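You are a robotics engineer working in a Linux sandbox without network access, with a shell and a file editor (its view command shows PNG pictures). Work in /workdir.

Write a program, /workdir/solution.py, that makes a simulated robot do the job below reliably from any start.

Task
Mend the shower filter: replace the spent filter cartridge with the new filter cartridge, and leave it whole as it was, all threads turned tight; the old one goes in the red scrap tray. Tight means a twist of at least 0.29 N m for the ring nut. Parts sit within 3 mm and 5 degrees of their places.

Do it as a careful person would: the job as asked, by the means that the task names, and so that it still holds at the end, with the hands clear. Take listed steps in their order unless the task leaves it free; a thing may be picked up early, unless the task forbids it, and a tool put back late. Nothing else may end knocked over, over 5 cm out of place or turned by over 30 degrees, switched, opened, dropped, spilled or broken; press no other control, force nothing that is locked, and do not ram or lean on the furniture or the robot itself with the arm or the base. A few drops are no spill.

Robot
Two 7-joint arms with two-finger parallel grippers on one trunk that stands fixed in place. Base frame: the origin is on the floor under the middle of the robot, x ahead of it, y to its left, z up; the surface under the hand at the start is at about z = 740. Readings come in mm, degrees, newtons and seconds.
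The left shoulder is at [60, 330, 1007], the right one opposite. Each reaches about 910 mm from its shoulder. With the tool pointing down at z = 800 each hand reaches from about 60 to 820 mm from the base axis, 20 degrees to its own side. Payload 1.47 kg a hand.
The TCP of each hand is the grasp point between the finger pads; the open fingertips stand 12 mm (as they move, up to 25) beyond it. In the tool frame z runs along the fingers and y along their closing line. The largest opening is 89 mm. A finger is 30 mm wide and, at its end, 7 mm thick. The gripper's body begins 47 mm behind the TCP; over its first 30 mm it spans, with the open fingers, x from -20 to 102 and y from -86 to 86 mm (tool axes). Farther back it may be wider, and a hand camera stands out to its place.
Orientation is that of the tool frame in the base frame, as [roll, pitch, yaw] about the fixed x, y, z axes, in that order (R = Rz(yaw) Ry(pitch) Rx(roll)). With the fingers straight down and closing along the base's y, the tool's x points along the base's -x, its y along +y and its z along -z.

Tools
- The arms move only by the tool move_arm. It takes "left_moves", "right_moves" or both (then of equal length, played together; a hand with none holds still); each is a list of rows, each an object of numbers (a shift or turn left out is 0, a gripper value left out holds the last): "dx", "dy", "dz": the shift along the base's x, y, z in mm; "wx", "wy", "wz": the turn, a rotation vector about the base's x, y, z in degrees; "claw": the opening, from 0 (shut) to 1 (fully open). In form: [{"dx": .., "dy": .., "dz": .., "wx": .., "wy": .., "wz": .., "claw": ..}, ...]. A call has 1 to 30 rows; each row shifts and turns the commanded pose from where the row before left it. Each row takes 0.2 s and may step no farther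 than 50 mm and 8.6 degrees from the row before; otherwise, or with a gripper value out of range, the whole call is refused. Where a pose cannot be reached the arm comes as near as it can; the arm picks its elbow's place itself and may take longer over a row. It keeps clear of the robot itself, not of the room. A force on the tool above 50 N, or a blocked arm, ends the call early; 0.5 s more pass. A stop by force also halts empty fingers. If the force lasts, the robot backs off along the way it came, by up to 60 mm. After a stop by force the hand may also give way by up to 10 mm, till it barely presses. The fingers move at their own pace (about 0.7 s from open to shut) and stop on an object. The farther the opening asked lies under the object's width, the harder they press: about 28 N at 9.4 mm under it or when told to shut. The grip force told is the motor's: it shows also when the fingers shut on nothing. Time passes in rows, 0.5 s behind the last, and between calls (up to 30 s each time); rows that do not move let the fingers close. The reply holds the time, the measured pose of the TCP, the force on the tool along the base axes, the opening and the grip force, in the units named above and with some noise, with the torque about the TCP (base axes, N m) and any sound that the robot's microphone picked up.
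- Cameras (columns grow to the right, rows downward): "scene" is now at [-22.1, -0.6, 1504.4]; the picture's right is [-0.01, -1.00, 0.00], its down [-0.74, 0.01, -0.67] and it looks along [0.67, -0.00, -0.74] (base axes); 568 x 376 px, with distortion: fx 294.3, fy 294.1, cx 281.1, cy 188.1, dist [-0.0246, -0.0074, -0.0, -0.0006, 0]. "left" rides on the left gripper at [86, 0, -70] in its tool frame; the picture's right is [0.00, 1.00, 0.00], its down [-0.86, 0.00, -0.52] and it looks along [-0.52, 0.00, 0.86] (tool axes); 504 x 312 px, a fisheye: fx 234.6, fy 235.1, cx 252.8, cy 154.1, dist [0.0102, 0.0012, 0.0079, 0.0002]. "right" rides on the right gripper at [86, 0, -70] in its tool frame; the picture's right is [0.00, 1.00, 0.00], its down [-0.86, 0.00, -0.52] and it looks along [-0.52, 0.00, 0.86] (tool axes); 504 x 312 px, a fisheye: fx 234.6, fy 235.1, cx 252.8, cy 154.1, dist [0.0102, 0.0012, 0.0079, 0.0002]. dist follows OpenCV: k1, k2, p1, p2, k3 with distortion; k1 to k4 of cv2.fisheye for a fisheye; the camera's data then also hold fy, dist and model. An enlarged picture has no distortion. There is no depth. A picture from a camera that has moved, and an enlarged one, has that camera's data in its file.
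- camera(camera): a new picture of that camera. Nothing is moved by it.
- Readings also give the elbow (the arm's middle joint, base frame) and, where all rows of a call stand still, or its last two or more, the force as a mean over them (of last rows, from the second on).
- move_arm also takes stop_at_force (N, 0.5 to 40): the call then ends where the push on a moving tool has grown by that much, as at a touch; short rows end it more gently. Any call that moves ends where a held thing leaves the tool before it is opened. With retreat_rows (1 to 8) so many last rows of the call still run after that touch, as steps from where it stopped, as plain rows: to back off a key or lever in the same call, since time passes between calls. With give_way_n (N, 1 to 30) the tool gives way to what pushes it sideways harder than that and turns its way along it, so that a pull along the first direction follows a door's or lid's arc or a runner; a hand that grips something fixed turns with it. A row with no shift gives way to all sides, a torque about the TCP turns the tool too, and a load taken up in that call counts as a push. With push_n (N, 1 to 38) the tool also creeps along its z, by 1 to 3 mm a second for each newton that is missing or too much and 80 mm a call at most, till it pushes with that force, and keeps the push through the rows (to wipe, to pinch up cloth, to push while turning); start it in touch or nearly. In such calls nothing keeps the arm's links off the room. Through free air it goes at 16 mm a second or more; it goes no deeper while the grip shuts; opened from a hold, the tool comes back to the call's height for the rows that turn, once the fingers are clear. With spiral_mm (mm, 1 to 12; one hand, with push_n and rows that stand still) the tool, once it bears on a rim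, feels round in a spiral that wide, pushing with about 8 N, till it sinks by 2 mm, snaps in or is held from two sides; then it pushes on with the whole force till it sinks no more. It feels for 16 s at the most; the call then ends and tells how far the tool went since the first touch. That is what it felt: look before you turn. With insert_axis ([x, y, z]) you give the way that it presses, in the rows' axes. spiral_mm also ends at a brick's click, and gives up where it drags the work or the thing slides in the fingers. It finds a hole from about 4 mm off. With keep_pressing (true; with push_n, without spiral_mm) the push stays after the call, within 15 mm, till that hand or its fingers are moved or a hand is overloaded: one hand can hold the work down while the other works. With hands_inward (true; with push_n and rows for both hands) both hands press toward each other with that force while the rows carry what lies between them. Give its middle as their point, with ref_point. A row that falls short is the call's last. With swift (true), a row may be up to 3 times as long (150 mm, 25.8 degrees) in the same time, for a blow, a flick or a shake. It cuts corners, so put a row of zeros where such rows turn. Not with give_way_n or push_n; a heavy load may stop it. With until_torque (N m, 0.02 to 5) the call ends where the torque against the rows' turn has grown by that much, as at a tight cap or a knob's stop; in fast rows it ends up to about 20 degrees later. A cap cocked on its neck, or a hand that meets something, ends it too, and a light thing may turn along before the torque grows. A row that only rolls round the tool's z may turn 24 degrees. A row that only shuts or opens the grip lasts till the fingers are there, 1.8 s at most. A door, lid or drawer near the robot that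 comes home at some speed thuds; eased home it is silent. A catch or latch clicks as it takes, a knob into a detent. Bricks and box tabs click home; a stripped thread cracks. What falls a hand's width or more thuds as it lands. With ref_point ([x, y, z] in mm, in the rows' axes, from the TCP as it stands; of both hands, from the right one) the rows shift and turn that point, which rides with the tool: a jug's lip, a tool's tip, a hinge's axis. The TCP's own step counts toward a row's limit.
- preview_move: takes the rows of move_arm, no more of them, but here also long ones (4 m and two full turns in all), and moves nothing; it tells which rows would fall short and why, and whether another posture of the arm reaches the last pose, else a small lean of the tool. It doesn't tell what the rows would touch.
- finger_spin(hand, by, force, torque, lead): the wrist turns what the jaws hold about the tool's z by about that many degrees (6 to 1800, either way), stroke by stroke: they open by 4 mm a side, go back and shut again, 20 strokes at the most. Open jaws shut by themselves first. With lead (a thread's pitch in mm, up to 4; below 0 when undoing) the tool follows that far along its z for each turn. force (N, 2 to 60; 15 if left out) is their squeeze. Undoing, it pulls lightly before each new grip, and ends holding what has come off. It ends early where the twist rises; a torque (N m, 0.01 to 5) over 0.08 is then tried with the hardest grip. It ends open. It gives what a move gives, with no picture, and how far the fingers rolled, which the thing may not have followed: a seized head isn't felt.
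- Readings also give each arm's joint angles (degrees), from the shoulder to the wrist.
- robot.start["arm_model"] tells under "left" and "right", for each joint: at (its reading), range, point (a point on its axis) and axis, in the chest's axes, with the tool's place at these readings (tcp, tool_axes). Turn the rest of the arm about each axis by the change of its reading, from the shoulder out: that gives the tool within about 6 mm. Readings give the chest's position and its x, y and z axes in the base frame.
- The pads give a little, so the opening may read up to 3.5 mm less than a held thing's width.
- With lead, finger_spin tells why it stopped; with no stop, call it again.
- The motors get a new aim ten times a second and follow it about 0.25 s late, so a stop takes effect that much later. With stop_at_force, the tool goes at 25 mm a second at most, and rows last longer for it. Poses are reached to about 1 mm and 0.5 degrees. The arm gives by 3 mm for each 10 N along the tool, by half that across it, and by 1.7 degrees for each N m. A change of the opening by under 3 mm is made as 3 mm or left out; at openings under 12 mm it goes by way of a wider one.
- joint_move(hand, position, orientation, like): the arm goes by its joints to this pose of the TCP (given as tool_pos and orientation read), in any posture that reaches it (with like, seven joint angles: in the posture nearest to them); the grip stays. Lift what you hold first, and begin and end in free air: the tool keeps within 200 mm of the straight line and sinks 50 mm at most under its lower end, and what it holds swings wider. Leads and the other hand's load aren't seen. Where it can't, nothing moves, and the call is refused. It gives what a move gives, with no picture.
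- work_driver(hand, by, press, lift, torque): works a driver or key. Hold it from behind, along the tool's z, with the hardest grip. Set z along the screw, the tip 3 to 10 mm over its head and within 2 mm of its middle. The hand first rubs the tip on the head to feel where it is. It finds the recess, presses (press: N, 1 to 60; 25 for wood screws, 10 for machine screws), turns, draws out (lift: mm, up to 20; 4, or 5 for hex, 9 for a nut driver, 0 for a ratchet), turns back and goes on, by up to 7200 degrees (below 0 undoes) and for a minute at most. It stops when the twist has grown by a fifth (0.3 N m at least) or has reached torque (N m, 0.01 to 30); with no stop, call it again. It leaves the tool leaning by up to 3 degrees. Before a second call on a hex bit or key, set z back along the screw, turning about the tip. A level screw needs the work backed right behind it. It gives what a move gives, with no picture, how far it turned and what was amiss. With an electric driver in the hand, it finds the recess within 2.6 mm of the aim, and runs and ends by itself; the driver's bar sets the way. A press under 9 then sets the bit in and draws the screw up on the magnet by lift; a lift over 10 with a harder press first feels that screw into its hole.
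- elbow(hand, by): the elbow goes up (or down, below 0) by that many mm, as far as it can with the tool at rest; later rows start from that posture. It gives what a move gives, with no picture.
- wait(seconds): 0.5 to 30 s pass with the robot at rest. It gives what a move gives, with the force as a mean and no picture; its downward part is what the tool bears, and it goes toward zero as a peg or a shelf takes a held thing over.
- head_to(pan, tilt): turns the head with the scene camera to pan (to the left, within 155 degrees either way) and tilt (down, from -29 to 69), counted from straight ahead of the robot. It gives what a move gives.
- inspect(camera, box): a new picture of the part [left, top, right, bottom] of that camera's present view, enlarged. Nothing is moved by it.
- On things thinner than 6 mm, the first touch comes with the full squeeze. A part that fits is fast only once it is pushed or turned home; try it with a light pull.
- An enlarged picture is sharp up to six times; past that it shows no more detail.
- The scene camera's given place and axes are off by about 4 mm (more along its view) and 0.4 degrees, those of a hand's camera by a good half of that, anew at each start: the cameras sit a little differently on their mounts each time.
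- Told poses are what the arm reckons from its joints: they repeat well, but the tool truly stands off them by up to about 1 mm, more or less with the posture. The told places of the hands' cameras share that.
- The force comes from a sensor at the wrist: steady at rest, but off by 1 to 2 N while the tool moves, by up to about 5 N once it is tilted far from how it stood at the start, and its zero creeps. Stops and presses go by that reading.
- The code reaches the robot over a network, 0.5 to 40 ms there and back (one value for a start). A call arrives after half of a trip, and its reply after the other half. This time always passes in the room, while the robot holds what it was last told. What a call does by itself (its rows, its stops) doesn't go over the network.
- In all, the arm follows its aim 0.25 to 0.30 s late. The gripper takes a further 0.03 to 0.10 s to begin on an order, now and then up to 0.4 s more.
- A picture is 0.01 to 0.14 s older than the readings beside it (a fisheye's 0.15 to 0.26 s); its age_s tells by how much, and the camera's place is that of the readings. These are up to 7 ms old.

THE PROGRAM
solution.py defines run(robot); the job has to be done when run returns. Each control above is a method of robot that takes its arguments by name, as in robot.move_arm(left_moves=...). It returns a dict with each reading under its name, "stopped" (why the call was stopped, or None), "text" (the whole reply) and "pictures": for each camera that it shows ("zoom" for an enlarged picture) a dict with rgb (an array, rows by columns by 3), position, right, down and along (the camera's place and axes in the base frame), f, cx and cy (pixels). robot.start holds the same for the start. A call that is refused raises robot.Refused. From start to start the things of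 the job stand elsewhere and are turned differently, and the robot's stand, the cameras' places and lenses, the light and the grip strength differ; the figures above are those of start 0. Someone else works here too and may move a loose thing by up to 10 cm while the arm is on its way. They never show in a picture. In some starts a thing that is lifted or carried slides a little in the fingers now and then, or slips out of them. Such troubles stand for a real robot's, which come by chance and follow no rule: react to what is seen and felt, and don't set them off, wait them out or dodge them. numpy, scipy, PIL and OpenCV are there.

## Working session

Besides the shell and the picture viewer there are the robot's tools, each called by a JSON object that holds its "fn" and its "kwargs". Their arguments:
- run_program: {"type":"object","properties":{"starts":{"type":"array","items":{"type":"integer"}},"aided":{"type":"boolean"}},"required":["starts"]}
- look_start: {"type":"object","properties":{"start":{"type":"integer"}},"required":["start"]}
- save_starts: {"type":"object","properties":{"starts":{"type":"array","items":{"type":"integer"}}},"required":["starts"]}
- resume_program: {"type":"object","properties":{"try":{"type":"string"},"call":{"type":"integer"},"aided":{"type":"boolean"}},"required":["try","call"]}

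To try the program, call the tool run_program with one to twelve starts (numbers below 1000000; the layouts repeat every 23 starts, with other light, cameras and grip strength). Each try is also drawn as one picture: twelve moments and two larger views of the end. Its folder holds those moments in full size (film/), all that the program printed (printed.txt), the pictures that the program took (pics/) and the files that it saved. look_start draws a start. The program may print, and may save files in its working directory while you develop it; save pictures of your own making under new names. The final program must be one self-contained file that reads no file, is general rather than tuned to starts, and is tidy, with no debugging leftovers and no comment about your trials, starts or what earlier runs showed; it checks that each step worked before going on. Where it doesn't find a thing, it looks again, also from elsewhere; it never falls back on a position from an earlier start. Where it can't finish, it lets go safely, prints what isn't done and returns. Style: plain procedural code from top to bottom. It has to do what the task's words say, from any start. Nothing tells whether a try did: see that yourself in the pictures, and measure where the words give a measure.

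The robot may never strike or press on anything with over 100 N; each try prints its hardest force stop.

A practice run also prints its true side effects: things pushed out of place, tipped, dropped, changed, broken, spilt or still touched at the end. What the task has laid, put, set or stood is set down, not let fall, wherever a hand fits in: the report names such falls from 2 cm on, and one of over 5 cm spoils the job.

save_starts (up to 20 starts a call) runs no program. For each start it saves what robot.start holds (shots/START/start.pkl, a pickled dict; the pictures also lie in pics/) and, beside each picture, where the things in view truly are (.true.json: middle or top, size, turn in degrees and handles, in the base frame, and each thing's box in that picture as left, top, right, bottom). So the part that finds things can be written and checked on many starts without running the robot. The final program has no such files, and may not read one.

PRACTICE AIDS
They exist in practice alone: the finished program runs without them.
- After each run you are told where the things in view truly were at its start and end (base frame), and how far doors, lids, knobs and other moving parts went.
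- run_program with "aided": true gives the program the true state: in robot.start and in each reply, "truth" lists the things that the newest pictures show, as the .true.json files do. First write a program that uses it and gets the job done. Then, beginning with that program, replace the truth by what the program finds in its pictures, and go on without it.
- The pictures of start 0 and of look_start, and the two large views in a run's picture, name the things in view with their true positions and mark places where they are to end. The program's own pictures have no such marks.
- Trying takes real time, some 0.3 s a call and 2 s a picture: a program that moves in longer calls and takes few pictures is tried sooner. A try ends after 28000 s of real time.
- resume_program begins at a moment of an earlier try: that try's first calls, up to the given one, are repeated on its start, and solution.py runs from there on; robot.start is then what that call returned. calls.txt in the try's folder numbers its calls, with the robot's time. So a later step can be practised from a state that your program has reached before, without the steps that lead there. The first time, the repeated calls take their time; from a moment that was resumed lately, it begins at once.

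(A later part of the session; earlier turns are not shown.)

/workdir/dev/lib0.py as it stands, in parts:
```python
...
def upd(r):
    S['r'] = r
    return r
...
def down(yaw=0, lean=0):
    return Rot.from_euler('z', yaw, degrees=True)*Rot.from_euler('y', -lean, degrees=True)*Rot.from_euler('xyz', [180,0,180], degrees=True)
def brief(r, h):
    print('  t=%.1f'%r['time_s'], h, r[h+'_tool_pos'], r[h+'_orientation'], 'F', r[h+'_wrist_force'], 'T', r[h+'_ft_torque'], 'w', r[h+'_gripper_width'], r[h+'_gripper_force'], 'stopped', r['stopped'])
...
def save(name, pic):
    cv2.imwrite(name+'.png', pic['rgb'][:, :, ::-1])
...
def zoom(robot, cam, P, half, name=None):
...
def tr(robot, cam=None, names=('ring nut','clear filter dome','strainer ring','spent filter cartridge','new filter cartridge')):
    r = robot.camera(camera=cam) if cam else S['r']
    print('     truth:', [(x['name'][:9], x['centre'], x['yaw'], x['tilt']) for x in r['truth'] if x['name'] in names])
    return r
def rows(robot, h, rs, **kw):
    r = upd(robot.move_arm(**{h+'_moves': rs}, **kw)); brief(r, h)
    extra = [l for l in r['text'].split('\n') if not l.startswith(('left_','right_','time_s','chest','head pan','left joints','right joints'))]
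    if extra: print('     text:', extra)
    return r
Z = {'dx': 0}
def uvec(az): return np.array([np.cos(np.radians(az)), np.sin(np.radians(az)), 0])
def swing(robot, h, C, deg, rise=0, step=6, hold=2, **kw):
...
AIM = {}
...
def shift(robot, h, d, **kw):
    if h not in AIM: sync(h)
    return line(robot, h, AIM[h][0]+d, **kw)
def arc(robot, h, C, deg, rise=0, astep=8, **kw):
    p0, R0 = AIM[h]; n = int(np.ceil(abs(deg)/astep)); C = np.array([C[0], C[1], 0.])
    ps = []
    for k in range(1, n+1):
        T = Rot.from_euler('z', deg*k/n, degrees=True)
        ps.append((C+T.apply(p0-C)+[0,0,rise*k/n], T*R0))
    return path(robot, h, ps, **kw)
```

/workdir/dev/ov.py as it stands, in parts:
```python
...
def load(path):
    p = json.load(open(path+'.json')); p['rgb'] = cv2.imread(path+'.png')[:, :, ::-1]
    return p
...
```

```bash
cd /workdir/runs/007_start12; grep -v "text: \['stops so far: 1, the hardest at 60 N'\]" printed.txt | sed -E "s/ stopped None//"  | cut -c1-260 | sed -n '1,36p'
```

```text
  t=253.2 left [601.2, -0.4, 850.0] [-179.9, 45.1, 140.1] F [0.3, 0.0, -0.4] T [-0.02, -0.05, -0.03] w 88.8 0.1
  t=256.9 right [656.1, -108.1, 799.6] [179.8, 45.2, -105.1] F [-0.6, 0.2, 0.3] T [-0.15, 0.04, -0.02] w 57.2 28.2 stopped stopped in row 16 (right hand): the force on the tool changed by as much as was asked; the commanded pose now lies on the row's line, as 
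     text: ["stopped in row 16 (right hand): the force on the tool changed by as much as was asked; the commanded pose now lies on the row's line, as far along as the tool got"]
     truth: [('strainer ', [658.0, -100.0, 862.0], -90.0, 0), ('clear fil', [658.0, -100.0, 832.0], -90.0, 0), ('ring nut', [658.0, -100.0, 793.0], -91.0, 0), ('spent fil', [658.0, -100.0, 829.0], -90.0, 0)]
  t=258.5 right [656.1, -108.1, 799.6] [179.8, 45.2, -105.1] F [0.1, 0.7, 0.8] T [-0.15, 0.05, -0.01] w 75.2 0.1
     truth: [('strainer ', [658.0, -100.0, 862.0], -90.0, 0), ('clear fil', [658.0, -100.0, 832.0], -90.0, 0), ('ring nut', [658.0, -100.0, 793.0], -91.0, 0), ('spent fil', [658.0, -100.0, 829.0], -90.0, 0)]
  t=260.1 right [640.3, -165.5, 829.1] [179.8, 45.1, -105.1] F [-0.4, 0.7, 0.4] T [-0.12, 0.01, -0.05] w 75.2 0.1
  t=261.6 right [640.7, -165.9, 949.9] [179.8, 45.2, -105.1] F [0.0, 0.8, 0.7] T [-0.16, 0.04, -0.02] w 75.2 0.1
  t=263.2 left [570.9, 58.9, 859.9] [-179.8, 45.0, 120.3] F [-0.2, 0.1, -0.5] T [-0.06, -0.09, 0.0] w 88.8 0.0
  t=264.9 right [648.7, -135.0, 944.8] [174.0, 23.6, -133.4] F [-0.4, 0.2, 0.4] T [-0.08, -0.02, -0.03] w 75.2 0.1
     text: ['right hand out of reach, approached as far as the arm can: row 5 (row 5: the arm is stretched; short by 6.0 mm and 6.0 degrees)']
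     truth: [('strainer ', [658.0, -100.0, 862.0], -90.0, 0), ('clear fil', [658.0, -100.0, 832.0], -90.0, 0), ('ring nut', [658.0, -100.0, 793.0], -91.0, 0), ('spent fil', [658.0, -100.0, 829.0], -90.0, 0)]
  t=266.7 right [648.6, -134.5, 873.2] [174.0, 23.7, -133.4] F [-0.1, 0.5, 0.5] T [-0.09, 0.02, -0.02] w 75.2 0.0
  t=268.0 right [648.1, -134.9, 873.0] [173.8, 23.3, -133.3] F [-0.5, 0.3, 0.6] T [-0.04, 0.02, 0.0] w 30.0 0.1 stopped stopped in row 2 (right hand): the held thing left the tool; the commanded pose is now the measured one
     text: ['stopped in row 2 (right hand): the held thing left the tool; the commanded pose is now the measured one']
  t=269.4 right [648.3, -134.6, 875.4] [173.8, 23.3, -133.3] F [-0.4, 0.5, 0.4] T [-0.09, 0.0, -0.02] w 30.0 0.5
  t=270.8 right [648.2, -134.6, 877.3] [173.8, 23.3, -133.3] F [-0.4, 0.3, 0.6] T [-0.05, 0.02, -0.01] w 30.0 0.0
  t=272.1 right [648.1, -134.6, 879.7] [173.8, 23.3, -133.3] F [-0.5, 0.4, 0.7] T [-0.08, 0.0, -0.02] w 30.0 0.0
  t=273.5 right [647.8, -134.7, 880.5] [173.8, 23.3, -133.3] F [-0.4, 0.3, 0.4] T [-0.06, 0.0, -0.02] w 30.0 0.6
  t=274.9 right [647.8, -134.6, 882.6] [173.8, 23.3, -133.3] F [-0.2, 0.3, 0.5] T [-0.06, 0.03, 0.0] w 30.0 0.2
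  t=276.2 right [647.8, -134.6, 884.7] [173.8, 23.3, -133.3] F [-0.3, 0.4, 0.5] T [-0.08, 0.01, -0.01] w 30.0 0.2
     truth: [('strainer ', [667.0, -97.0, 863.0], -89.0, 7), ('clear fil', [665.0, -98.0, 836.0], -88.0, 9), ('ring nut', [658.0, -100.0, 793.0], -88.0, 0), ('spent fil', [662.0, -98.0, 831.0], -90.0, 7)]
  t=277.8 right [647.7, -134.6, 915.0] [173.8, 23.3, -133.3] F [-0.1, 0.5, 0.4] T [-0.1, 0.03, -0.01] w 30.0 0.1
     truth: [('strainer ', [658.0, -100.0, 862.0], -87.0, 0), ('clear fil', [659.0, -100.0, 832.0], -88.0, 0), ('ring nut', [658.0, -100.0, 793.0], -88.0, 0), ('spent fil', [657.0, -100.0, 829.0], -90.0, 0)]
  t=279.4 right [647.5, -135.5, 944.5] [173.9, 23.4, -133.4] F [-0.3, 0.5, 0.4] T [-0.09, -0.01, -0.03] w 30.0 0.0
     truth: [('strainer ', [658.0, -100.0, 862.0], -87.0, 0), ('clear fil', [659.0, -100.0, 832.0], -88.0, 0), ('ring nut', [658.0, -100.0, 793.0], -88.0, 0), ('spent fil', [657.0, -100.0, 829.0], -90.0, 0)]
  t=280.6 right [645.9, -136.6, 956.2] [174.1, 23.4, -133.5] F [-0.2, 0.4, 0.4] T [-0.07, 0.01, -0.02] w 30.0 0.1
     text: ['right hand out of reach, approached as far as the arm can: row 2 (row 2: the arm is stretched; short by 8.0 mm and 0.0 degrees)']
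     truth: [('strainer ', [658.0, -100.0, 862.0], -87.0, 0), ('clear fil', [659.0, -100.0, 832.0], -88.0, 0), ('ring nut', [658.0, -100.0, 793.0], -88.0, 0), ('spent fil', [657.0, -100.0, 829.0], -90.0, 0)]
  t=281.6 right [644.4, -137.3, 966.8] [174.3, 23.7, -133.8] F [0.0, 0.0, 0.6] T [-0.02, 0.04, 0.0] w 30.0 0.0
     text: ['right hand out of reach, approached as far as the arm can: row 2 (row 2: the arm is stretched; short by 10.0 mm and 0.0 degrees)']
  t=284.1 right [596.2, -281.2, 932.2] [174.5, 23.8, -134.0] F [-0.1, 0.4, 0.5] T [-0.07, 0.01, -0.02] w 30.0 0.1
  t=286.3 right [596.5, -281.6, 821.7] [174.5, 23.8, -134.0] F [-0.2, 0.4, 0.6] T [-0.09, 0.01, -0.02] w 30.0 0.0
     truth: [('strainer ', [658.0, -100.0, 862.0], -87.0, 0), ('clear fil', [659.0, -100.0, 832.0], -88.0, 0), ('ring nut', [658.0, -100.0, 793.0], -88.0, 0), ('spent fil', [657.0, -100.0, 829.0], -90.0, 0)]
  t=291.3 right [596.6, -281.6, 782.2] [174.5, 23.8, -134.0] F [-0.2, 0.5, 0.5] T [-0.09, 0.02, -0.02] w 30.0 0.0
     truth: [('strainer ', [658.0, -100.0, 862.0], -87.0, 0), ('clear fil', [659.0, -100.0, 832.0], -88.0, 0), ('ring nut', [658.0, -100.0, 793.0], -88.0, 0), ('spent fil', [657.0, -100.0, 829.0], -90.0, 0)]
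```

View /workdir/runs/007_start12/film.png

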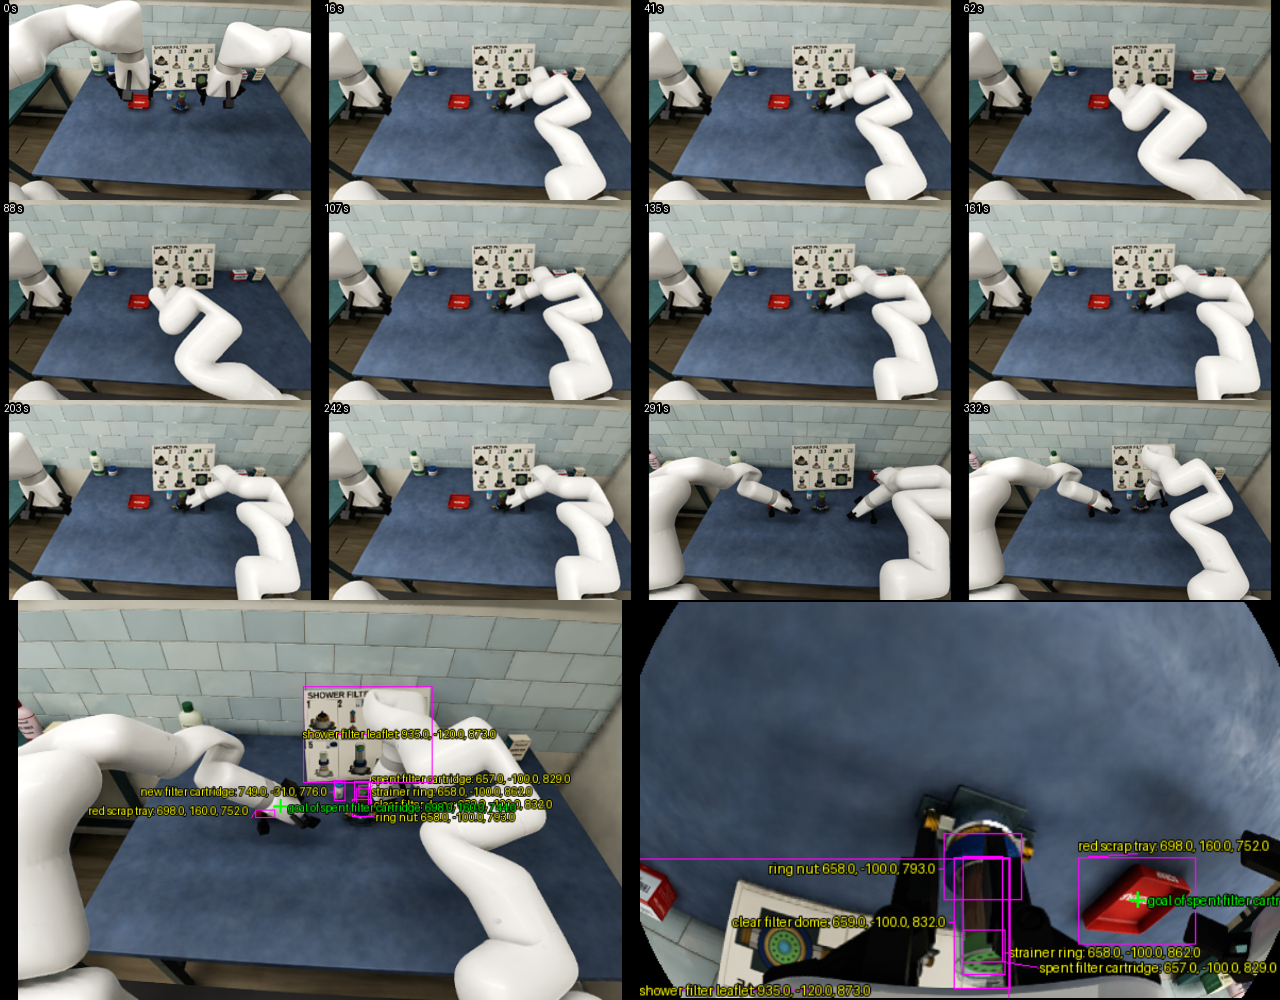

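```bash
cd /workdir; cat > dev/kin.py <<'EOF'
import numpy as np, pickle
from scipy.spatial.transform import Rotation as Rot
from lib0 import down, uvec
st = pickle.load(open('/workdir/shots/0/start.pkl','rb'))
def rot(a, t):
    K = np.array([[0,-a[2],a[1]],[a[2],0,-a[0]],[-a[1],a[0],0]])
    return np.eye(3)+np.sin(t)*K+(1-np.cos(t))*K@K
def fk(h, q):
    m = st['arm_model'][h]; R = np.eye(3); t = np.array([0,0,1007.]); P=[]; A=[]
    for p, a, d in zip(m['point'], m['axis'], np.radians(np.array(q)-m['at'])):
        p = np.array(p); a = np.array(a)/np.linalg.norm(a)
        P.append(R@p+t); A.append(R@a)
        Q = rot(a, d); t = t+R@(p-Q@p); R = R@Q
    return R@m['tcp']+t, R@np.array(m['tool_axes']).T, np.array(P), np.array(A)
def ik(h, p, R, q0, q3=0, it=60):
    q = np.array(q0, float); q[2] = q3; free=[0,1,3,4,5,6]; Rm = R.as_matrix()
    for i in range(it):
        x, M, P, A = fk(h, q)
        e = np.r_[(p-x)/300, Rot.from_matrix(Rm@M.T).as_rotvec()]
        if np.linalg.norm(e) < 1e-4: return (q+180)%360-180
        J = np.c_[np.cross(A, x-P)/300, A].T[:, free]
        dq = J.T@np.linalg.solve(J@J.T+1e-4*np.eye(6), e)
        q[free] += np.degrees(dq*min(1, .4/np.abs(dq).max()))
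    return None
if __name__ == '__main__':
    np.set_printoptions(precision=0, suppress=True, linewidth=150)
    print(fk('right',[2.5, 65.8, -1.2, 56.8, -124.3, -56.9, -104.9])[0])
    for h, C in (('right',[658,-100]),('right',[708,100]),('left',[658,100])):
      for q3 in (0,-40):
        print(h, C, q3)
        for az in range(-60,100,20):
            if h=='left': az=-az
            p = np.array([*C,799.])-8*uvec(az); R = down(az,45)
            a = ik(h,p,R,[20,40,0,100,10,40,-150],q3)
            if a is None: print(az,None); continue
            b = ik(h,p,R,[a[0],a[1],a[2],a[3],a[4]+180,-a[5],a[6]+180],q3)
            print(az,a,b)
EOF
cd dev; python3 kin.py
```

```text
[ 656. -108.  800.]
right [658, -100] 0
-60 [ 35.  49.   0.  80. -50.  67. -57.] None
-40 [ 33.  40.   0.  97. -64.  49. -60.] None
-20 [ 27.  34.   0. 107. -83.  32. -61.] [ 40.  54.   0.  81. 113. -42. 112.]
0 [  21.   33.    0.  109. -108.   15.  -56.] [ 37.  41.   0. 109.  71. -27. 139.]
20 [ 22.  36.   0. 124.   3. -25. 178.] [  20.   36.    0.   99. -171.   -0.   -9.]
40 [ 22.  33.   0. 109. 112.  13.  55.] [   6.   40.    0.  112.  -64.  -26. -144.]
60 [ 15.  34.   0. 108.  85.  30.  61.] [   2.   52.    0.   84. -110.  -40. -113.]
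80 [10. 39.  0. 99. 66. 47. 60.] [   2.   74.    0.   42. -130.  -64. -100.]
right [658, -100] -40
-60 [ 63.  57. -40.  82. -15.  55. -74.] None
-40 [ 65.  48. -40. 101. -30.  32. -77.] None
-20 [ 61.  41. -40. 110. -55.  13. -73.] [ 61.  61. -40.  74. 169. -31.  74.]
0 [  63.   44.  -40.  122.    3.  -16. -143.] [  58.   48.  -40.   92. -168.   -9.   28.]
20 [  49.   43.  -40.  119.  -42.  -31. -125.] [ 63.  43. -40. 108. 129.  14.  77.]
40 [ 56.  40. -40. 112. 115.  32.  68.] [  38.   50.  -40.  106.  -67.  -46. -120.]
60 [ 48.  41. -40. 108. 100.  49.  62.] [  28.   60.  -40.   85.  -82.  -62. -117.]
80 [ 40.  47. -40.  97.  88.  67.  56.] [  16.   77.  -40.   45.  -91.  -77. -108.]
right [708, 100] 0
-60 None
-40 None
-20 [ 43.  64.   0.  57. -55.  50. -84.] None
0 [ 37.  55.   0.  74. -66.  28. -89.] None
20 [  31.   54.    0.   79.  -70.    8. -103.] None
40 None
60 [32. 54.  0. 76. 69. 21. 92.] None
80 [26. 60.  0. 65. 59. 42. 85.] None
right [708, 100] -40
-60 None
-40 None
-20 [  63.   70.  -40.   60.   -8.   39. -102.] None
0 [  65.   64.  -40.   79.   -0.   14. -125.] None
20 [ 67.  66. -40.  79.  71.   9. 153.] None
40 [ 63.  63. -40.  78.  99.  23. 108.] [  38.   77.  -40.   32. -114.  -38.  -38.]
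60 [ 56.  62. -40.  76.  99.  41.  89.] None
80 [ 47.  67. -40.  64.  93.  60.  81.] None
left [658, 100] 0
60 [ 35.  49.   0.  80. -50.  67. -57.] None
40 [ 33.  40.   0.  97. -64.  49. -60.] None
20 [ 27.  34.   0. 107. -83.  32. -61.] [ 40.  54.   0.  81. 113. -42. 112.]
0 [  21.   33.    0.  109. -108.   15.  -56.] [ 37.  41.   0. 110.  71. -27. 139.]
-20 [ 22.  36.   0. 124.   3. -25. 178.] [  20.   36.    0.   99. -171.   -0.   -9.]
-40 [ 22.  33.   0. 109. 112.  13.  55.] [   6.   40.    0.  112.  -64.  -26. -144.]
-60 [ 15.  34.   0. 108.  85.  30.  61.] [   2.   52.    0.   84. -110.  -40. -113.]
-80 [10. 39.  0. 99. 66. 47. 60.] [   2.   74.    0.   42. -130.  -64. -100.]
left [658, 100] -40
60 [ 63.  57. -40.  82. -15.  55. -74.] None
40 [ 65.  48. -40. 101. -30.  32. -77.] None
20 [ 61.  41. -40. 110. -55.  13. -73.] [ 61.  61. -40.  74. 169. -31.  74.]
0 [  63.   44.  -40.  122.    4.  -16. -143.] [  58.   48.  -40.   92. -168.   -9.   28.]
-20 [  49.   43.  -40.  119.  -42.  -31. -125.] [ 63.  43. -40. 108. 129.  14.  77.]
-40 [ 56.  40. -40. 112. 115.  32.  68.] [  38.   50.  -40.  106.  -66.  -46. -120.]
-60 [ 48.  41. -40. 108. 100.  49.  62.] [  28.   60.  -40.   85.  -82.  -62. -117.]
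-80 [ 40.  47. -40.  97.  88.  67.  56.] [  16.   77.  -40.   45.  -91.  -77. -108.]
```

```bash
cd /workdir; python3 - <<'EOF'
s = open('dev/lib0.py').read()
s = s.replace("""    if extra: print('     text:', extra)
    return r
def line""", """    if extra: print('     text:', extra)
    if 'out of reach' in r['text']: raise RuntimeError('short')
    return r
def line""").replace("'left joints','right joints'", "'left joints','right joints','stops so far'")
s += '''
def jmove(robot, h, p, R, like):
    r = upd(robot.joint_move(hand=h, position=[float(v) for v in p], orientation=R.as_euler('xyz', degrees=True).tolist(), like=like))
    brief(r, h); print(r[h+'_joint angles']); AIM[h] = np.array(p, float), R
def look(robot, cam, name, names=('ring nut','clear filter dome','strainer ring','spent filter cartridge')):
    r = tr(robot, cam, names); save(name, r['pictures'][cam]); return r
def gp(C, zc, az, lean, w, back=4):
    tip = 12+np.sqrt(55**2-(35.47-(89-w)/2)**2)-42.04
    t = np.radians(lean)
    return np.array([C[0], C[1], zc+tip*np.cos(t)+15*np.sin(t)])-uvec(az)*(back+tip*np.sin(t)-15*np.cos(t))
'''
open('dev/lib0.py','w').write(s)
EOF
cat > dev/e4.py <<'EOF'
def run(robot):
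    upd(robot.start); h = 'right'
    C = np.array([658,-100,0.])
    for i in range(4):
        shift(robot, h, [0,0,22], step=5)
    look(robot, h, 'a0')
    shift(robot, h, [-60,-160,0], step=20)
    shift(robot, h, [0,0,-100], step=20)
    shift(robot, h, [0,0,-60], step=2, stop_at_force=3)
    look(robot, h, 'a1')
    shift(robot, h, [0,0,0], claw=75)
    look(robot, h, 'a2')
    shift(robot, h, [0,0,150])
    az, lean = -15, 35; R = down(az, lean); u = uvec(az)
    G = gp(C, 845, az, lean, 43, 8)
    jmove(robot, h, G-60*u+[0,0,80], R, [27,34,0,107,-70,35,-61])
    line(robot, h, G-60*u)
    look(robot, h, 'a3'); zoom(robot, h, C+[0,0,790], 60, 'z0')
    line(robot, h, G, step=10)
    shift(robot, h, [0,0,0], claw=30)
    for i in range(4):
        shift(robot, h, [0,0,2], hold=3)
    look(robot, h, 'a4')
    shift(robot, h, [0,0,40], step=5)
    look(robot, h, 'a5')
    shift(robot, h, [0,0,50], step=5)
    look(robot, h, 'a6'); zoom(robot, h, C+[0,0,875], 60, 'z1')
    shift(robot, h, [-60,120,0], step=20)
    shift(robot, h, [0,0,-130], step=20)
    shift(robot, h, [0,0,-30], step=2, stop_at_force=3)
    shift(robot, h, [0,0,0], claw=70)
    shift(robot, h, -60*u)
    look(robot, h, 'a7')
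    shift(robot, h, [0,0,110])
    G = gp(C, 857, az, lean, 33, 3)
    line(robot, h, G-60*u+[0,0,60])
    line(robot, h, G-60*u)
    line(robot, h, G, step=10, claw=55)
    shift(robot, h, [0,0,0], claw=20)
    for i in range(4):
        shift(robot, h, [0,0,2], hold=3)
    shift(robot, h, [0,0,10], hold=3)
    look(robot, h, 'b0'); zoom(robot, h, C+[0,0,868], 60, 'z2')
    shift(robot, h, [-130,0,10], step=20)
    shift(robot, h, [0,0,-130], step=20)
    shift(robot, h, [0,0,-30], step=2, stop_at_force=3)
    shift(robot, h, [0,0,0], claw=60)
    shift(robot, h, [0,0,40]-30*u)
    look(robot, h, 'b1'); zoom(robot, h, [528,-100,747], 45, 'z3')
    shift(robot, h, [0,0,80])
    G = gp(C, 830, az, lean, 32, 8)
    line(robot, h, G-60*u+[0,0,30])
    line(robot, h, G, step=10, claw=55)
    shift(robot, h, [0,0,0], claw=20)
    for i in range(4):
        shift(robot, h, [0,0,2], hold=3)
    shift(robot, h, [0,0,20], hold=3)
    look(robot, h, 'b2'); zoom(robot, h, C+[0,0,805], 70, 'z4')
    shift(robot, h, [0,0,70], hold=3)
    look(robot, h, 'b3'); zoom(robot, h, C+[0,0,790], 60, 'z5')
EOF
cat dev/lib0.py dev/e4.py > solution.py
```

```text
(no output)
```

{"fn": "resume_program", "kwargs": {"try": "runs/006_start12", "call": 135, "aided": true}}

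```text
start 12: the program ran to its end; ended at 340 s after 73 calls; force stops 0; side effects: sf spent is still touched; picture: runs/008_start12/film.png
truly, at the start (base frame, mm): new filter cartridge middle [749.0, -31.0, 776.0], turned -149.0 degrees; strainer ring middle [658.0, -100.0, 862.0], turned -90.0 degrees; clear filter dome middle [658.0, -100.0, 832.0], turned -90.0 degrees; ring nut middle [658.0, -100.0, 785.0], turned -90.0 degrees; spent filter cartridge middle [658.0, -100.0, 829.0], turned -90.0 degrees; scrap top [698.0, 160.0, 744.0], turned -90.0 degrees
truly, at the end (base frame, mm): new filter cartridge middle [749.0, -31.0, 776.0], turned -149.0 degrees; strainer ring middle [528.0, -100.0, 747.0], turned -90.0 degrees; clear filter dome middle [598.0, 20.0, 786.0], turned -90.0 degrees; ring nut middle [597.0, -259.0, 749.0], turned -93.0 degrees; spent filter cartridge middle [658.0, -100.0, 927.0], turned -90.0 degrees; scrap top [698.0, 160.0, 744.0], turned -90.0 degrees; shower filter leaflet middle [935.0, -120.0, 873.0], turned -83.0 degrees; red scrap tray middle [698.0, 160.0, 752.0], turned -90.0 degrees
.0, 0)]
z3 [209, 99, 299, 189] {'position': array([388. , -63.5, 818. ]), 'right': array([ 0.2578,  0.9662, -0.003 ]), 'down': array([ 0.3908, -0.1014,  0.9149]), 'along': array([ 0.8836, -0.237 , -0.4037]), 'f': 1274.9, 'cx': 244.9, 'cy': 309.1, 'age_s': 0.186, 'rgb': (504, 504, 3)}
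  t=325.7 right [494.4, -91.4, 890.5] [-179.8, 35.1, 165.1] F [0.3, 0.8, 0.5] T [-0.08, 0.08, -0.06] w 60.0 0.0 stopped None
  t=327.2 right [589.7, -82.1, 888.4] [-179.8, 35.1, 165.1] F [0.2, 0.8, 0.5] T [-0.09, 0.06, -0.07] w 60.0 0.1 stopped None
  t=329.6 right [647.9, -97.5, 858.6] [-179.8, 35.1, 165.2] F [0.4, 0.7, 0.6] T [-0.08, 0.1, -0.06] w 55.2 0.1 stopped None
  t=331.2 right [647.9, -97.4, 858.6] [-179.8, 35.1, 165.2] F [0.3, 0.9, 0.6] T [-0.09, 0.09, -0.07] w 31.6 28.3 stopped None
  t=332.5 right [647.9, -97.3, 860.5] [-179.8, 35.1, 165.2] F [0.3, 0.7, 0.1] T [-0.08, 0.1, -0.06] w 31.6 27.8 stopped None
  t=333.9 right [647.9, -97.5, 862.4] [-179.8, 35.1, 165.2] F [0.4, 0.8, 0.0] T [-0.08, 0.1, -0.07] w 31.6 28.5 stopped None
  t=335.3 right [647.9, -97.6, 865.1] [-179.8, 35.1, 165.2] F [0.3, 0.8, -0.1] T [-0.08, 0.08, -0.07] w 31.6 28.1 stopped None
  t=336.6 right [648.0, -97.7, 866.8] [-179.8, 35.1, 165.2] F [0.2, 0.7, -0.1] T [-0.07, 0.07, -0.06] w 31.6 27.8 stopped None
  t=338.0 right [647.8, -97.0, 886.6] [-179.8, 35.1, 165.2] F [0.5, 0.8, -0.1] T [-0.09, 0.1, -0.08] w 31.6 27.9 stopped None
     truth: [('strainer ', [528.0, -100.0, 747.0], -90.0, 0), ('clear fil', [598.0, 20.0, 786.0], -90.0, 0), ('ring nut', [597.0, -259.0, 749.0], -93.0, 0), ('spent fil', [658.0, -99.0, 857.0], -90.0, 0)]
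z4 [182, 31, 322, 171] {'position': array([541.8, -68.6, 894.7]), 'right': array([ 0.258 ,  0.9662, -0.0035]), 'down': array([ 0.3912, -0.1011,  0.9147]), 'along': array([ 0.8834, -0.2374, -0.4041]), 'f': 744.0, 'cx': 254.8, 'cy': 445.6, 'age_s': 0.177, 'rgb': (504, 504, 3)}
  t=339.6 right [647.7, -97.3, 957.1] [-179.8, 35.1, 165.2] F [0.3, 0.9, 0.0] T [-0.09, 0.08, -0.07] w 31.6 28.2 stopped None
     truth: [('strainer ', [528.0, -100.0, 747.0], -90.0, 0), ('clear fil', [598.0, 20.0, 786.0], -90.0, 0), ('ring nut', [597.0, -259.0, 749.0], -93.0, 0), ('spent fil', [658.0, -100.0, 927.0], -90.0, 0)]
z5 [193, 0, 313, 84] {'position': array([541.5, -69. , 965. ]), 'right': array([ 0.2578,  0.9662, -0.0034]), 'down': array([ 0.3914, -0.1013,  0.9146]), 'along': array([ 0.8833, -0.2371, -0.4043]), 'f': 823.6, 'cx': 250.9, 'cy': 701.0, 'age_s': 0.2, 'rgb': (504, 504, 3)}
```

```bash
cd /workdir/runs/008_start12; grep -E "^  t=" printed.txt | sed -E "s/ stopped None//; s/right //; s/ T \[[^]]*\]//"  | cut -c1-120 | sed -n '1,42p'; python3 -c "
import cv2,numpy as np
R=lambda n:cv2.imread('%s.png'%n)[::-1,::-1]
cv2.imwrite('/workdir/m0.png',np.vstack([np.hstack([R('z0'),R('z1'),R('z2')]),np.hstack([R('z3'),R('z4'),cv2.resize(R('z5'),(504,504))]),np.hstack([R('a0'),R('a2'),R('a3')]),np.hstack([R('a6'),R('a7'),R('b2')])]))
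"
```

```text
  t=251.2 [656.4, -107.6, 836.1] [179.8, 45.2, -105.1] F [-0.1, 0.8, 0.5] w 57.2 27.6
  t=253.2 [656.2, -107.7, 858.4] [179.8, 45.2, -105.1] F [-0.1, 0.7, 0.4] w 57.2 27.7
  t=255.1 [656.1, -108.0, 880.6] [179.8, 45.2, -105.1] F [0.0, 0.7, 0.3] w 57.2 28.0
  t=257.1 [656.3, -107.5, 902.4] [179.8, 45.2, -105.1] F [0.0, 0.7, 0.5] w 57.2 28.5
  t=259.9 [595.9, -268.2, 902.3] [179.8, 45.2, -105.2] F [-0.1, 0.8, 0.5] w 57.2 28.1
  t=261.9 [595.6, -267.9, 801.7] [179.8, 45.2, -105.2] F [-0.1, 0.9, 0.5] w 57.2 28.6
  t=266.4 [595.8, -268.3, 766.5] [179.9, 45.2, -105.1] F [0.0, 0.6, 1.2] w 57.2 27.7 stopped stopped in row 20 (right ha
  t=267.8 [595.8, -267.5, 766.2] [179.9, 45.2, -105.1] F [0.0, 0.8, 0.8] w 75.2 0.0
  t=269.6 [596.1, -267.4, 916.7] [179.9, 45.2, -105.1] F [0.0, 0.8, 0.7] w 75.2 0.1
  t=272.5 [591.0, -82.2, 953.1] [-179.8, 35.2, 165.1] F [0.5, 0.8, 0.5] w 75.2 0.1
  t=273.9 [591.3, -82.3, 872.6] [-179.8, 35.1, 165.1] F [0.4, 0.7, 0.5] w 75.2 0.0
  t=276.1 [649.3, -97.9, 872.3] [-179.8, 35.1, 165.1] F [0.2, 0.8, 0.6] w 75.2 0.1
  t=277.7 [649.3, -97.9, 872.4] [-179.8, 35.1, 165.1] F [0.3, 0.7, 0.5] w 42.8 28.5
  t=279.1 [649.4, -97.9, 874.4] [-179.8, 35.1, 165.1] F [0.2, 0.9, 0.0] w 42.8 28.0
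  t=280.4 [649.3, -97.6, 877.2] [-179.8, 35.2, 165.1] F [0.2, 0.7, 0.0] w 42.8 27.6
  t=281.8 [649.1, -97.6, 879.0] [-179.8, 35.1, 165.1] F [0.4, 0.7, 0.0] w 42.8 27.6
  t=283.1 [649.3, -97.8, 880.9] [-179.8, 35.1, 165.1] F [0.3, 0.6, -0.1] w 42.8 27.6
  t=285.7 [649.2, -98.0, 920.5] [-179.8, 35.1, 165.1] F [0.3, 0.7, 0.0] w 42.8 28.5
  t=288.7 [649.2, -97.5, 970.8] [-179.8, 35.1, 165.1] F [0.2, 0.8, 0.1] w 42.8 27.7
  t=291.2 [588.5, 22.3, 970.8] [-179.8, 35.1, 165.1] F [0.3, 0.8, 0.1] w 42.8 28.2
  t=293.5 [588.8, 22.2, 840.7] [-179.8, 35.1, 165.1] F [0.3, 0.8, 0.2] w 42.8 27.9
  t=296.1 [589.5, 22.6, 826.3] [-179.8, 35.2, 165.1] F [0.2, 1.0, 0.8] w 42.8 27.6 stopped stopped in row 10 (right hand
  t=297.6 [589.5, 22.5, 826.4] [-179.8, 35.2, 165.1] F [0.2, 0.8, 0.7] w 69.6 0.1
  t=299.0 [531.3, 37.7, 826.1] [-179.8, 35.2, 165.1] F [0.4, 0.8, 0.5] w 69.6 0.1
  t=300.6 [530.7, 37.3, 936.7] [-179.8, 35.1, 165.1] F [0.3, 0.7, 0.5] w 69.6 0.1
  t=302.3 [595.4, -83.5, 945.6] [-179.8, 35.1, 165.1] F [0.3, 0.8, 0.5] w 69.6 0.0
  t=303.7 [594.7, -83.1, 885.4] [-179.8, 35.2, 165.1] F [0.4, 0.8, 0.6] w 69.6 0.0
  t=305.9 [653.3, -99.1, 885.4] [-179.8, 35.2, 165.2] F [0.2, 0.8, 0.5] w 54.8 0.1
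  t=307.4 [653.4, -99.1, 885.5] [-179.8, 35.2, 165.2] F [0.2, 0.7, 0.6] w 32.0 27.7
  t=308.8 [653.3, -99.4, 887.5] [-179.8, 35.2, 165.2] F [0.3, 0.8, 0.4] w 32.0 28.0
  t=310.1 [653.3, -99.4, 889.5] [-179.8, 35.2, 165.2] F [0.4, 0.9, 0.4] w 32.0 28.3
  t=311.5 [653.3, -99.3, 891.3] [-179.8, 35.2, 165.2] F [0.3, 0.7, 0.4] w 32.0 27.5
  t=312.9 [653.1, -99.2, 893.4] [-179.8, 35.2, 165.2] F [0.3, 0.7, 0.2] w 32.0 28.1
  t=314.2 [653.4, -99.5, 903.0] [-179.8, 35.1, 165.2] F [0.3, 0.7, 0.4] w 32.0 28.0
  t=316.7 [523.4, -99.2, 913.6] [-179.8, 35.2, 165.1] F [0.5, 0.7, 0.5] w 32.0 27.7
  t=319.0 [523.1, -99.3, 783.0] [-179.8, 35.2, 165.1] F [0.3, 0.7, 0.4] w 32.0 27.8
  t=321.3 [523.8, -99.1, 770.3] [-179.8, 35.1, 165.2] F [0.3, 0.7, 0.7] w 32.0 27.7 stopped stopped in row 9 (right hand
  t=322.9 [522.7, -99.1, 770.4] [-179.8, 35.2, 165.2] F [0.3, 0.8, 0.6] w 60.0 0.0
  t=324.2 [494.1, -92.0, 810.0] [-179.8, 35.2, 165.2] F [0.3, 0.8, 0.5] w 60.0 0.0
  t=325.7 [494.4, -91.4, 890.5] [-179.8, 35.1, 165.1] F [0.3, 0.8, 0.5] w 60.0 0.0
  t=327.2 [589.7, -82.1, 888.4] [-179.8, 35.1, 165.1] F [0.2, 0.8, 0.5] w 60.0 0.1
  t=329.6 [647.9, -97.5, 858.6] [-179.8, 35.1, 165.2] F [0.4, 0.7, 0.6] w 55.2 0.1
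```

View /workdir/m0.png

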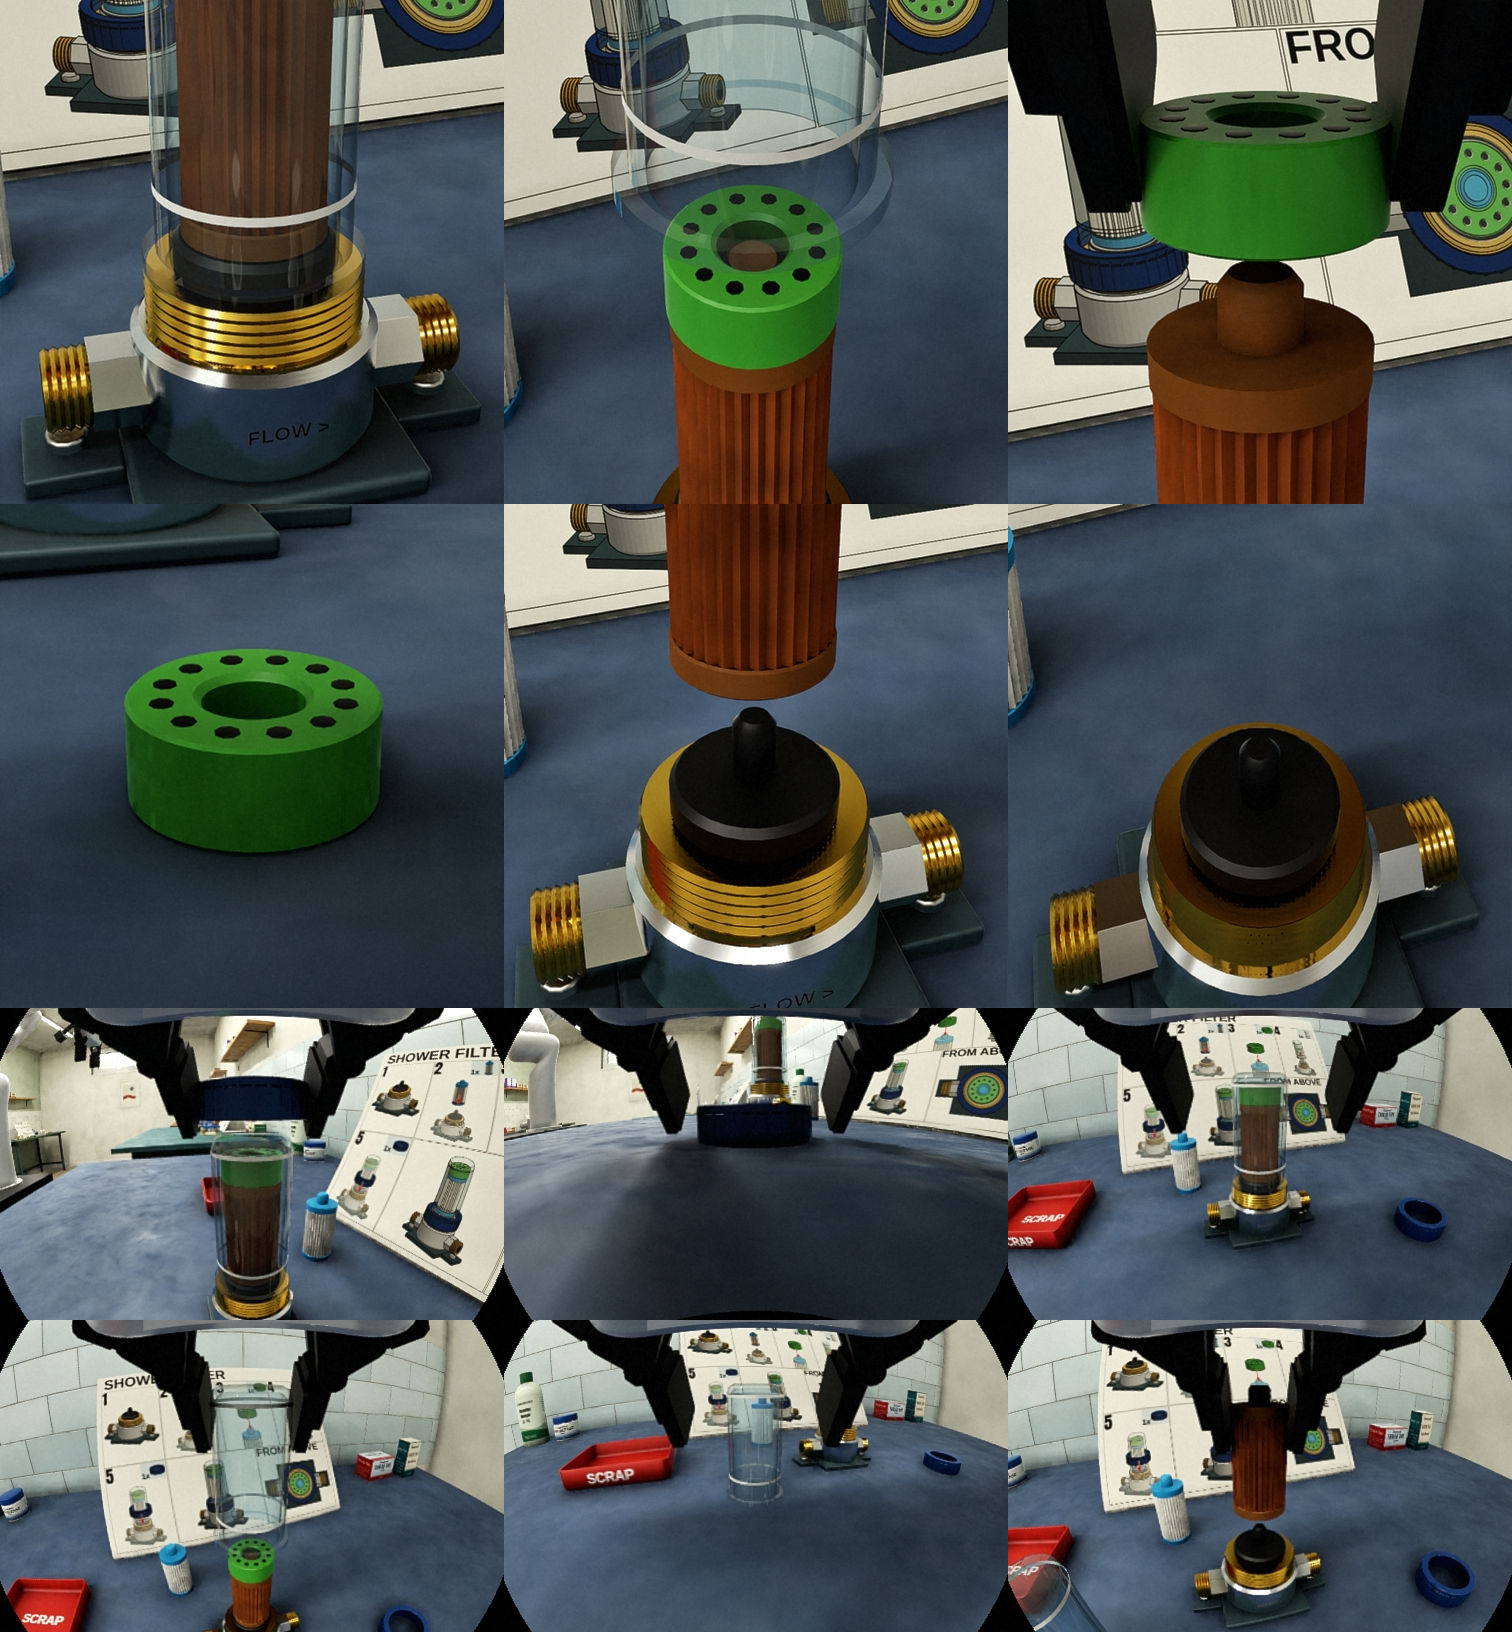

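```bash
cd /workdir; cat > dev/e5.py <<'EOF'
def tz(r, h, C):
    p = np.array(r[h+'_tool_pos']); F = np.array(r.get(h+'_mean force', r[h+'_wrist_force']))
    return r[h+'_ft_torque'][2] + np.cross((p-[C[0],C[1],0])/1000, F)[2]
def run(robot):
    upd(robot.start); h = 'right'
    C = np.array([658,-100,0.])
    r = shift(robot, h, [0,0,-20], stop_at_force=3, step=1)
    look(robot, h, 'a', ['ring nut'])
    r = shift(robot, h, [0,0,2], hold=3)
    look(robot, h, 'a', ['ring nut'])
    r = shift(robot, h, [0,0,-3], hold=3)
    look(robot, h, 'a', ['ring nut'])
    shift(robot, h, [0,0,0], claw=70, quiet=True)
    shift(robot, h, -50*uvec(75)+[0,0,30])
    shift(robot, h, [0,0,120])
    az, lean = -5, 45; R = down(az, lean); u = uvec(az)
    G = gp(C, 785, az, lean, 58, 4)
    jmove(robot, h, G-60*u+[0,0,110], R, [27,34,0,107,-90,25,-61])
    line(robot, h, G-40*u+[0,0,20])
    line(robot, h, G, step=10)
    for i in range(36):
        shift(robot, h, [0,0,0], claw=40, quiet=True)
        r = arc(robot, h, C, -65, -0.26, astep=6, until_torque=0.2, quiet=True)
        print(i, r['right_joint angles'], r['right_wrist_force'], round(tz(r,h,C),3), r['stopped'])
        if i<3 or i%6==0: look(robot, h, 'a', ['ring nut'])
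        if r['stopped']: break
        shift(robot, h, [0,0,0], claw=70, quiet=True)
        r = arc(robot, h, C, 65, quiet=True)
    look(robot, h, 'a', ['ring nut'])
    r = shift(robot, h, [0,0,0]); print(tz(r,h,C))
    r = shift(robot, h, [0,0,0], claw=70); print(tz(r,h,C))
    line(robot, h, gp(C, 777, -30, 45, 58, 4), down(-30, 45), astep=4)
    r = shift(robot, h, [0,0,0], claw=40); print(tz(r,h,C))
    for i in range(16):
        r = arc(robot, h, C, -0.75, quiet=True, hold=3); t = tz(r,h,C)
        print(round(t,3), r['right_orientation'], r['right_mean force'], r['right_ft_torque'])
        if t > 0.45: break
    look(robot, h, 'a', ['ring nut'])
    r = shift(robot, h, [0,0,0], claw=75); print(tz(r,h,C))
    line(robot, h, gp(C, 778, -30, 45, 58, 4), down(-30, 45), astep=4)
    shift(robot, h, 20*uvec(-30), step=1, stop_at_force=2)
    shift(robot, h, -100*uvec(-30)+[0,0,20])
    line(robot, h, [520,-50,810], down(-30, 60))
    shift(robot, h, [0,0,-55], step=2, stop_at_force=2)
    shift(robot, h, [0,0,30])
    line(robot, h, [520,-50,790], down(-30, 48))
    shift(robot, h, [0,0,-35], step=2, stop_at_force=2)
    shift(robot, h, [0,0,30], claw=58)
    line(robot, h, [520,-50,790], down(-30, 35))
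    shift(robot, h, [0,0,-35], step=2, stop_at_force=2)
    shift(robot, h, [0,0,30])
EOF
cat dev/lib0.py dev/e5.py > solution.py
```

```text
(no output)
```

{"fn": "resume_program", "kwargs": {"try": "runs/006_start12", "call": 135, "aided": true}}

```text
start 12: the program ran to its end; ended at 615 s after 183 calls; force stops 0; side effects: none; picture: runs/009_start12/film.png
truly, at the start (base frame, mm): new filter cartridge middle [749.0, -31.0, 776.0], turned -149.0 degrees; strainer ring middle [658.0, -100.0, 862.0], turned -90.0 degrees; clear filter dome middle [658.0, -100.0, 832.0], turned -90.0 degrees; ring nut middle [658.0, -100.0, 785.0], turned -90.0 degrees; spent filter cartridge middle [658.0, -100.0, 829.0], turned -90.0 degrees; scrap top [698.0, 160.0, 744.0], turned -90.0 degrees
truly, at the end (base frame, mm): new filter cartridge middle [749.0, -31.0, 776.0], turned -149.0 degrees; strainer ring middle [658.0, -100.0, 862.0], turned -90.0 degrees; clear filter dome middle [658.0, -100.0, 832.0], turned -90.0 degrees; ring nut middle [658.0, -100.0, 785.0], turned -108.0 degrees; spent filter cartridge middle [658.0, -100.0, 829.0], turned -90.0 degrees; scrap top [698.0, 160.0, 744.0], turned -90.0 degrees; red scrap tray middle [698.0, 160.0, 752.0], turned -90.0 degrees; shower filter leaflet middle [935.0, -120.0, 873.0], turned -83.0 degrees
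he commanded pose now lies on the row's line, as far along as the tool got
     text: ["stopped in row 9 (right hand): the force on the tool changed by as much as was asked; the commanded pose now lies on the row's line, as far along as the tool got"]
  t=598.1 right [570.4, -49.1, 824.0] [179.9, 44.9, 150.6] F [0.9, 1.0, 0.5] T [-0.08, 0.13, -0.13] w 75.2 0.0 stopped None
  t=599.4 right [520.5, -49.7, 809.6] [-179.9, 59.7, 150.2] F [1.4, 1.5, 0.6] T [-0.07, 0.16, -0.23] w 75.2 0.1 stopped None
  t=602.3 right [519.7, -49.9, 790.0] [-179.8, 59.5, 150.3] F [1.3, 1.3, 0.6] T [-0.06, 0.15, -0.22] w 75.2 0.2 stopped stopped in row 12 (right hand): the force on the tool changed by as much as was asked; the commanded pose now lies on the row's line, as far along as the tool got
     text: ["stopped in row 12 (right hand): the force on the tool changed by as much as was asked; the commanded pose now lies on the row's line, as far along as the tool got"]
  t=603.5 right [519.8, -50.1, 820.3] [-179.8, 59.7, 150.2] F [1.2, 1.4, 0.7] T [-0.06, 0.15, -0.22] w 75.2 0.1 stopped None
  t=604.8 right [520.6, -49.7, 790.3] [-180.0, 48.2, 149.6] F [0.9, 1.2, 0.2] T [-0.1, 0.1, -0.16] w 75.2 0.0 stopped None
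  t=608.2 right [520.3, -49.7, 768.1] [179.9, 48.1, 149.6] F [1.1, 1.1, 0.5] T [-0.08, 0.14, -0.16] w 75.2 0.1 stopped stopped in row 14 (right hand): the force on the tool changed by as much as was asked; the commanded pose now lies on the row's line, as far along as the tool got
     text: ["stopped in row 14 (right hand): the force on the tool changed by as much as was asked; the commanded pose now lies on the row's line, as far along as the tool got"]
  t=609.4 right [520.1, -49.7, 798.1] [-180.0, 48.2, 149.7] F [1.1, 1.2, 0.4] T [-0.1, 0.13, -0.17] w 58.0 0.0 stopped None
  t=610.7 right [519.9, -50.4, 789.9] [179.9, 35.1, 150.1] F [0.6, 1.0, 0.4] T [-0.11, 0.09, -0.09] w 58.0 0.0 stopped None
  t=614.2 right [520.1, -49.6, 766.6] [179.9, 35.2, 150.1] F [0.8, 1.1, 0.8] T [-0.12, 0.1, -0.09] w 58.0 0.0 stopped stopped in row 15 (right hand): the force on the tool changed by as much as was asked; the commanded pose now lies on the row's line, as far along as the tool got
     text: ["stopped in row 15 (right hand): the force on the tool changed by as much as was asked; the commanded pose now lies on the row's line, as far along as the tool got"]
  t=615.3 right [519.6, -49.8, 796.3] [180.0, 35.2, 150.1] F [0.7, 0.9, 0.2] T [-0.1, 0.09, -0.08] w 58.0 0.2 stopped None
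```

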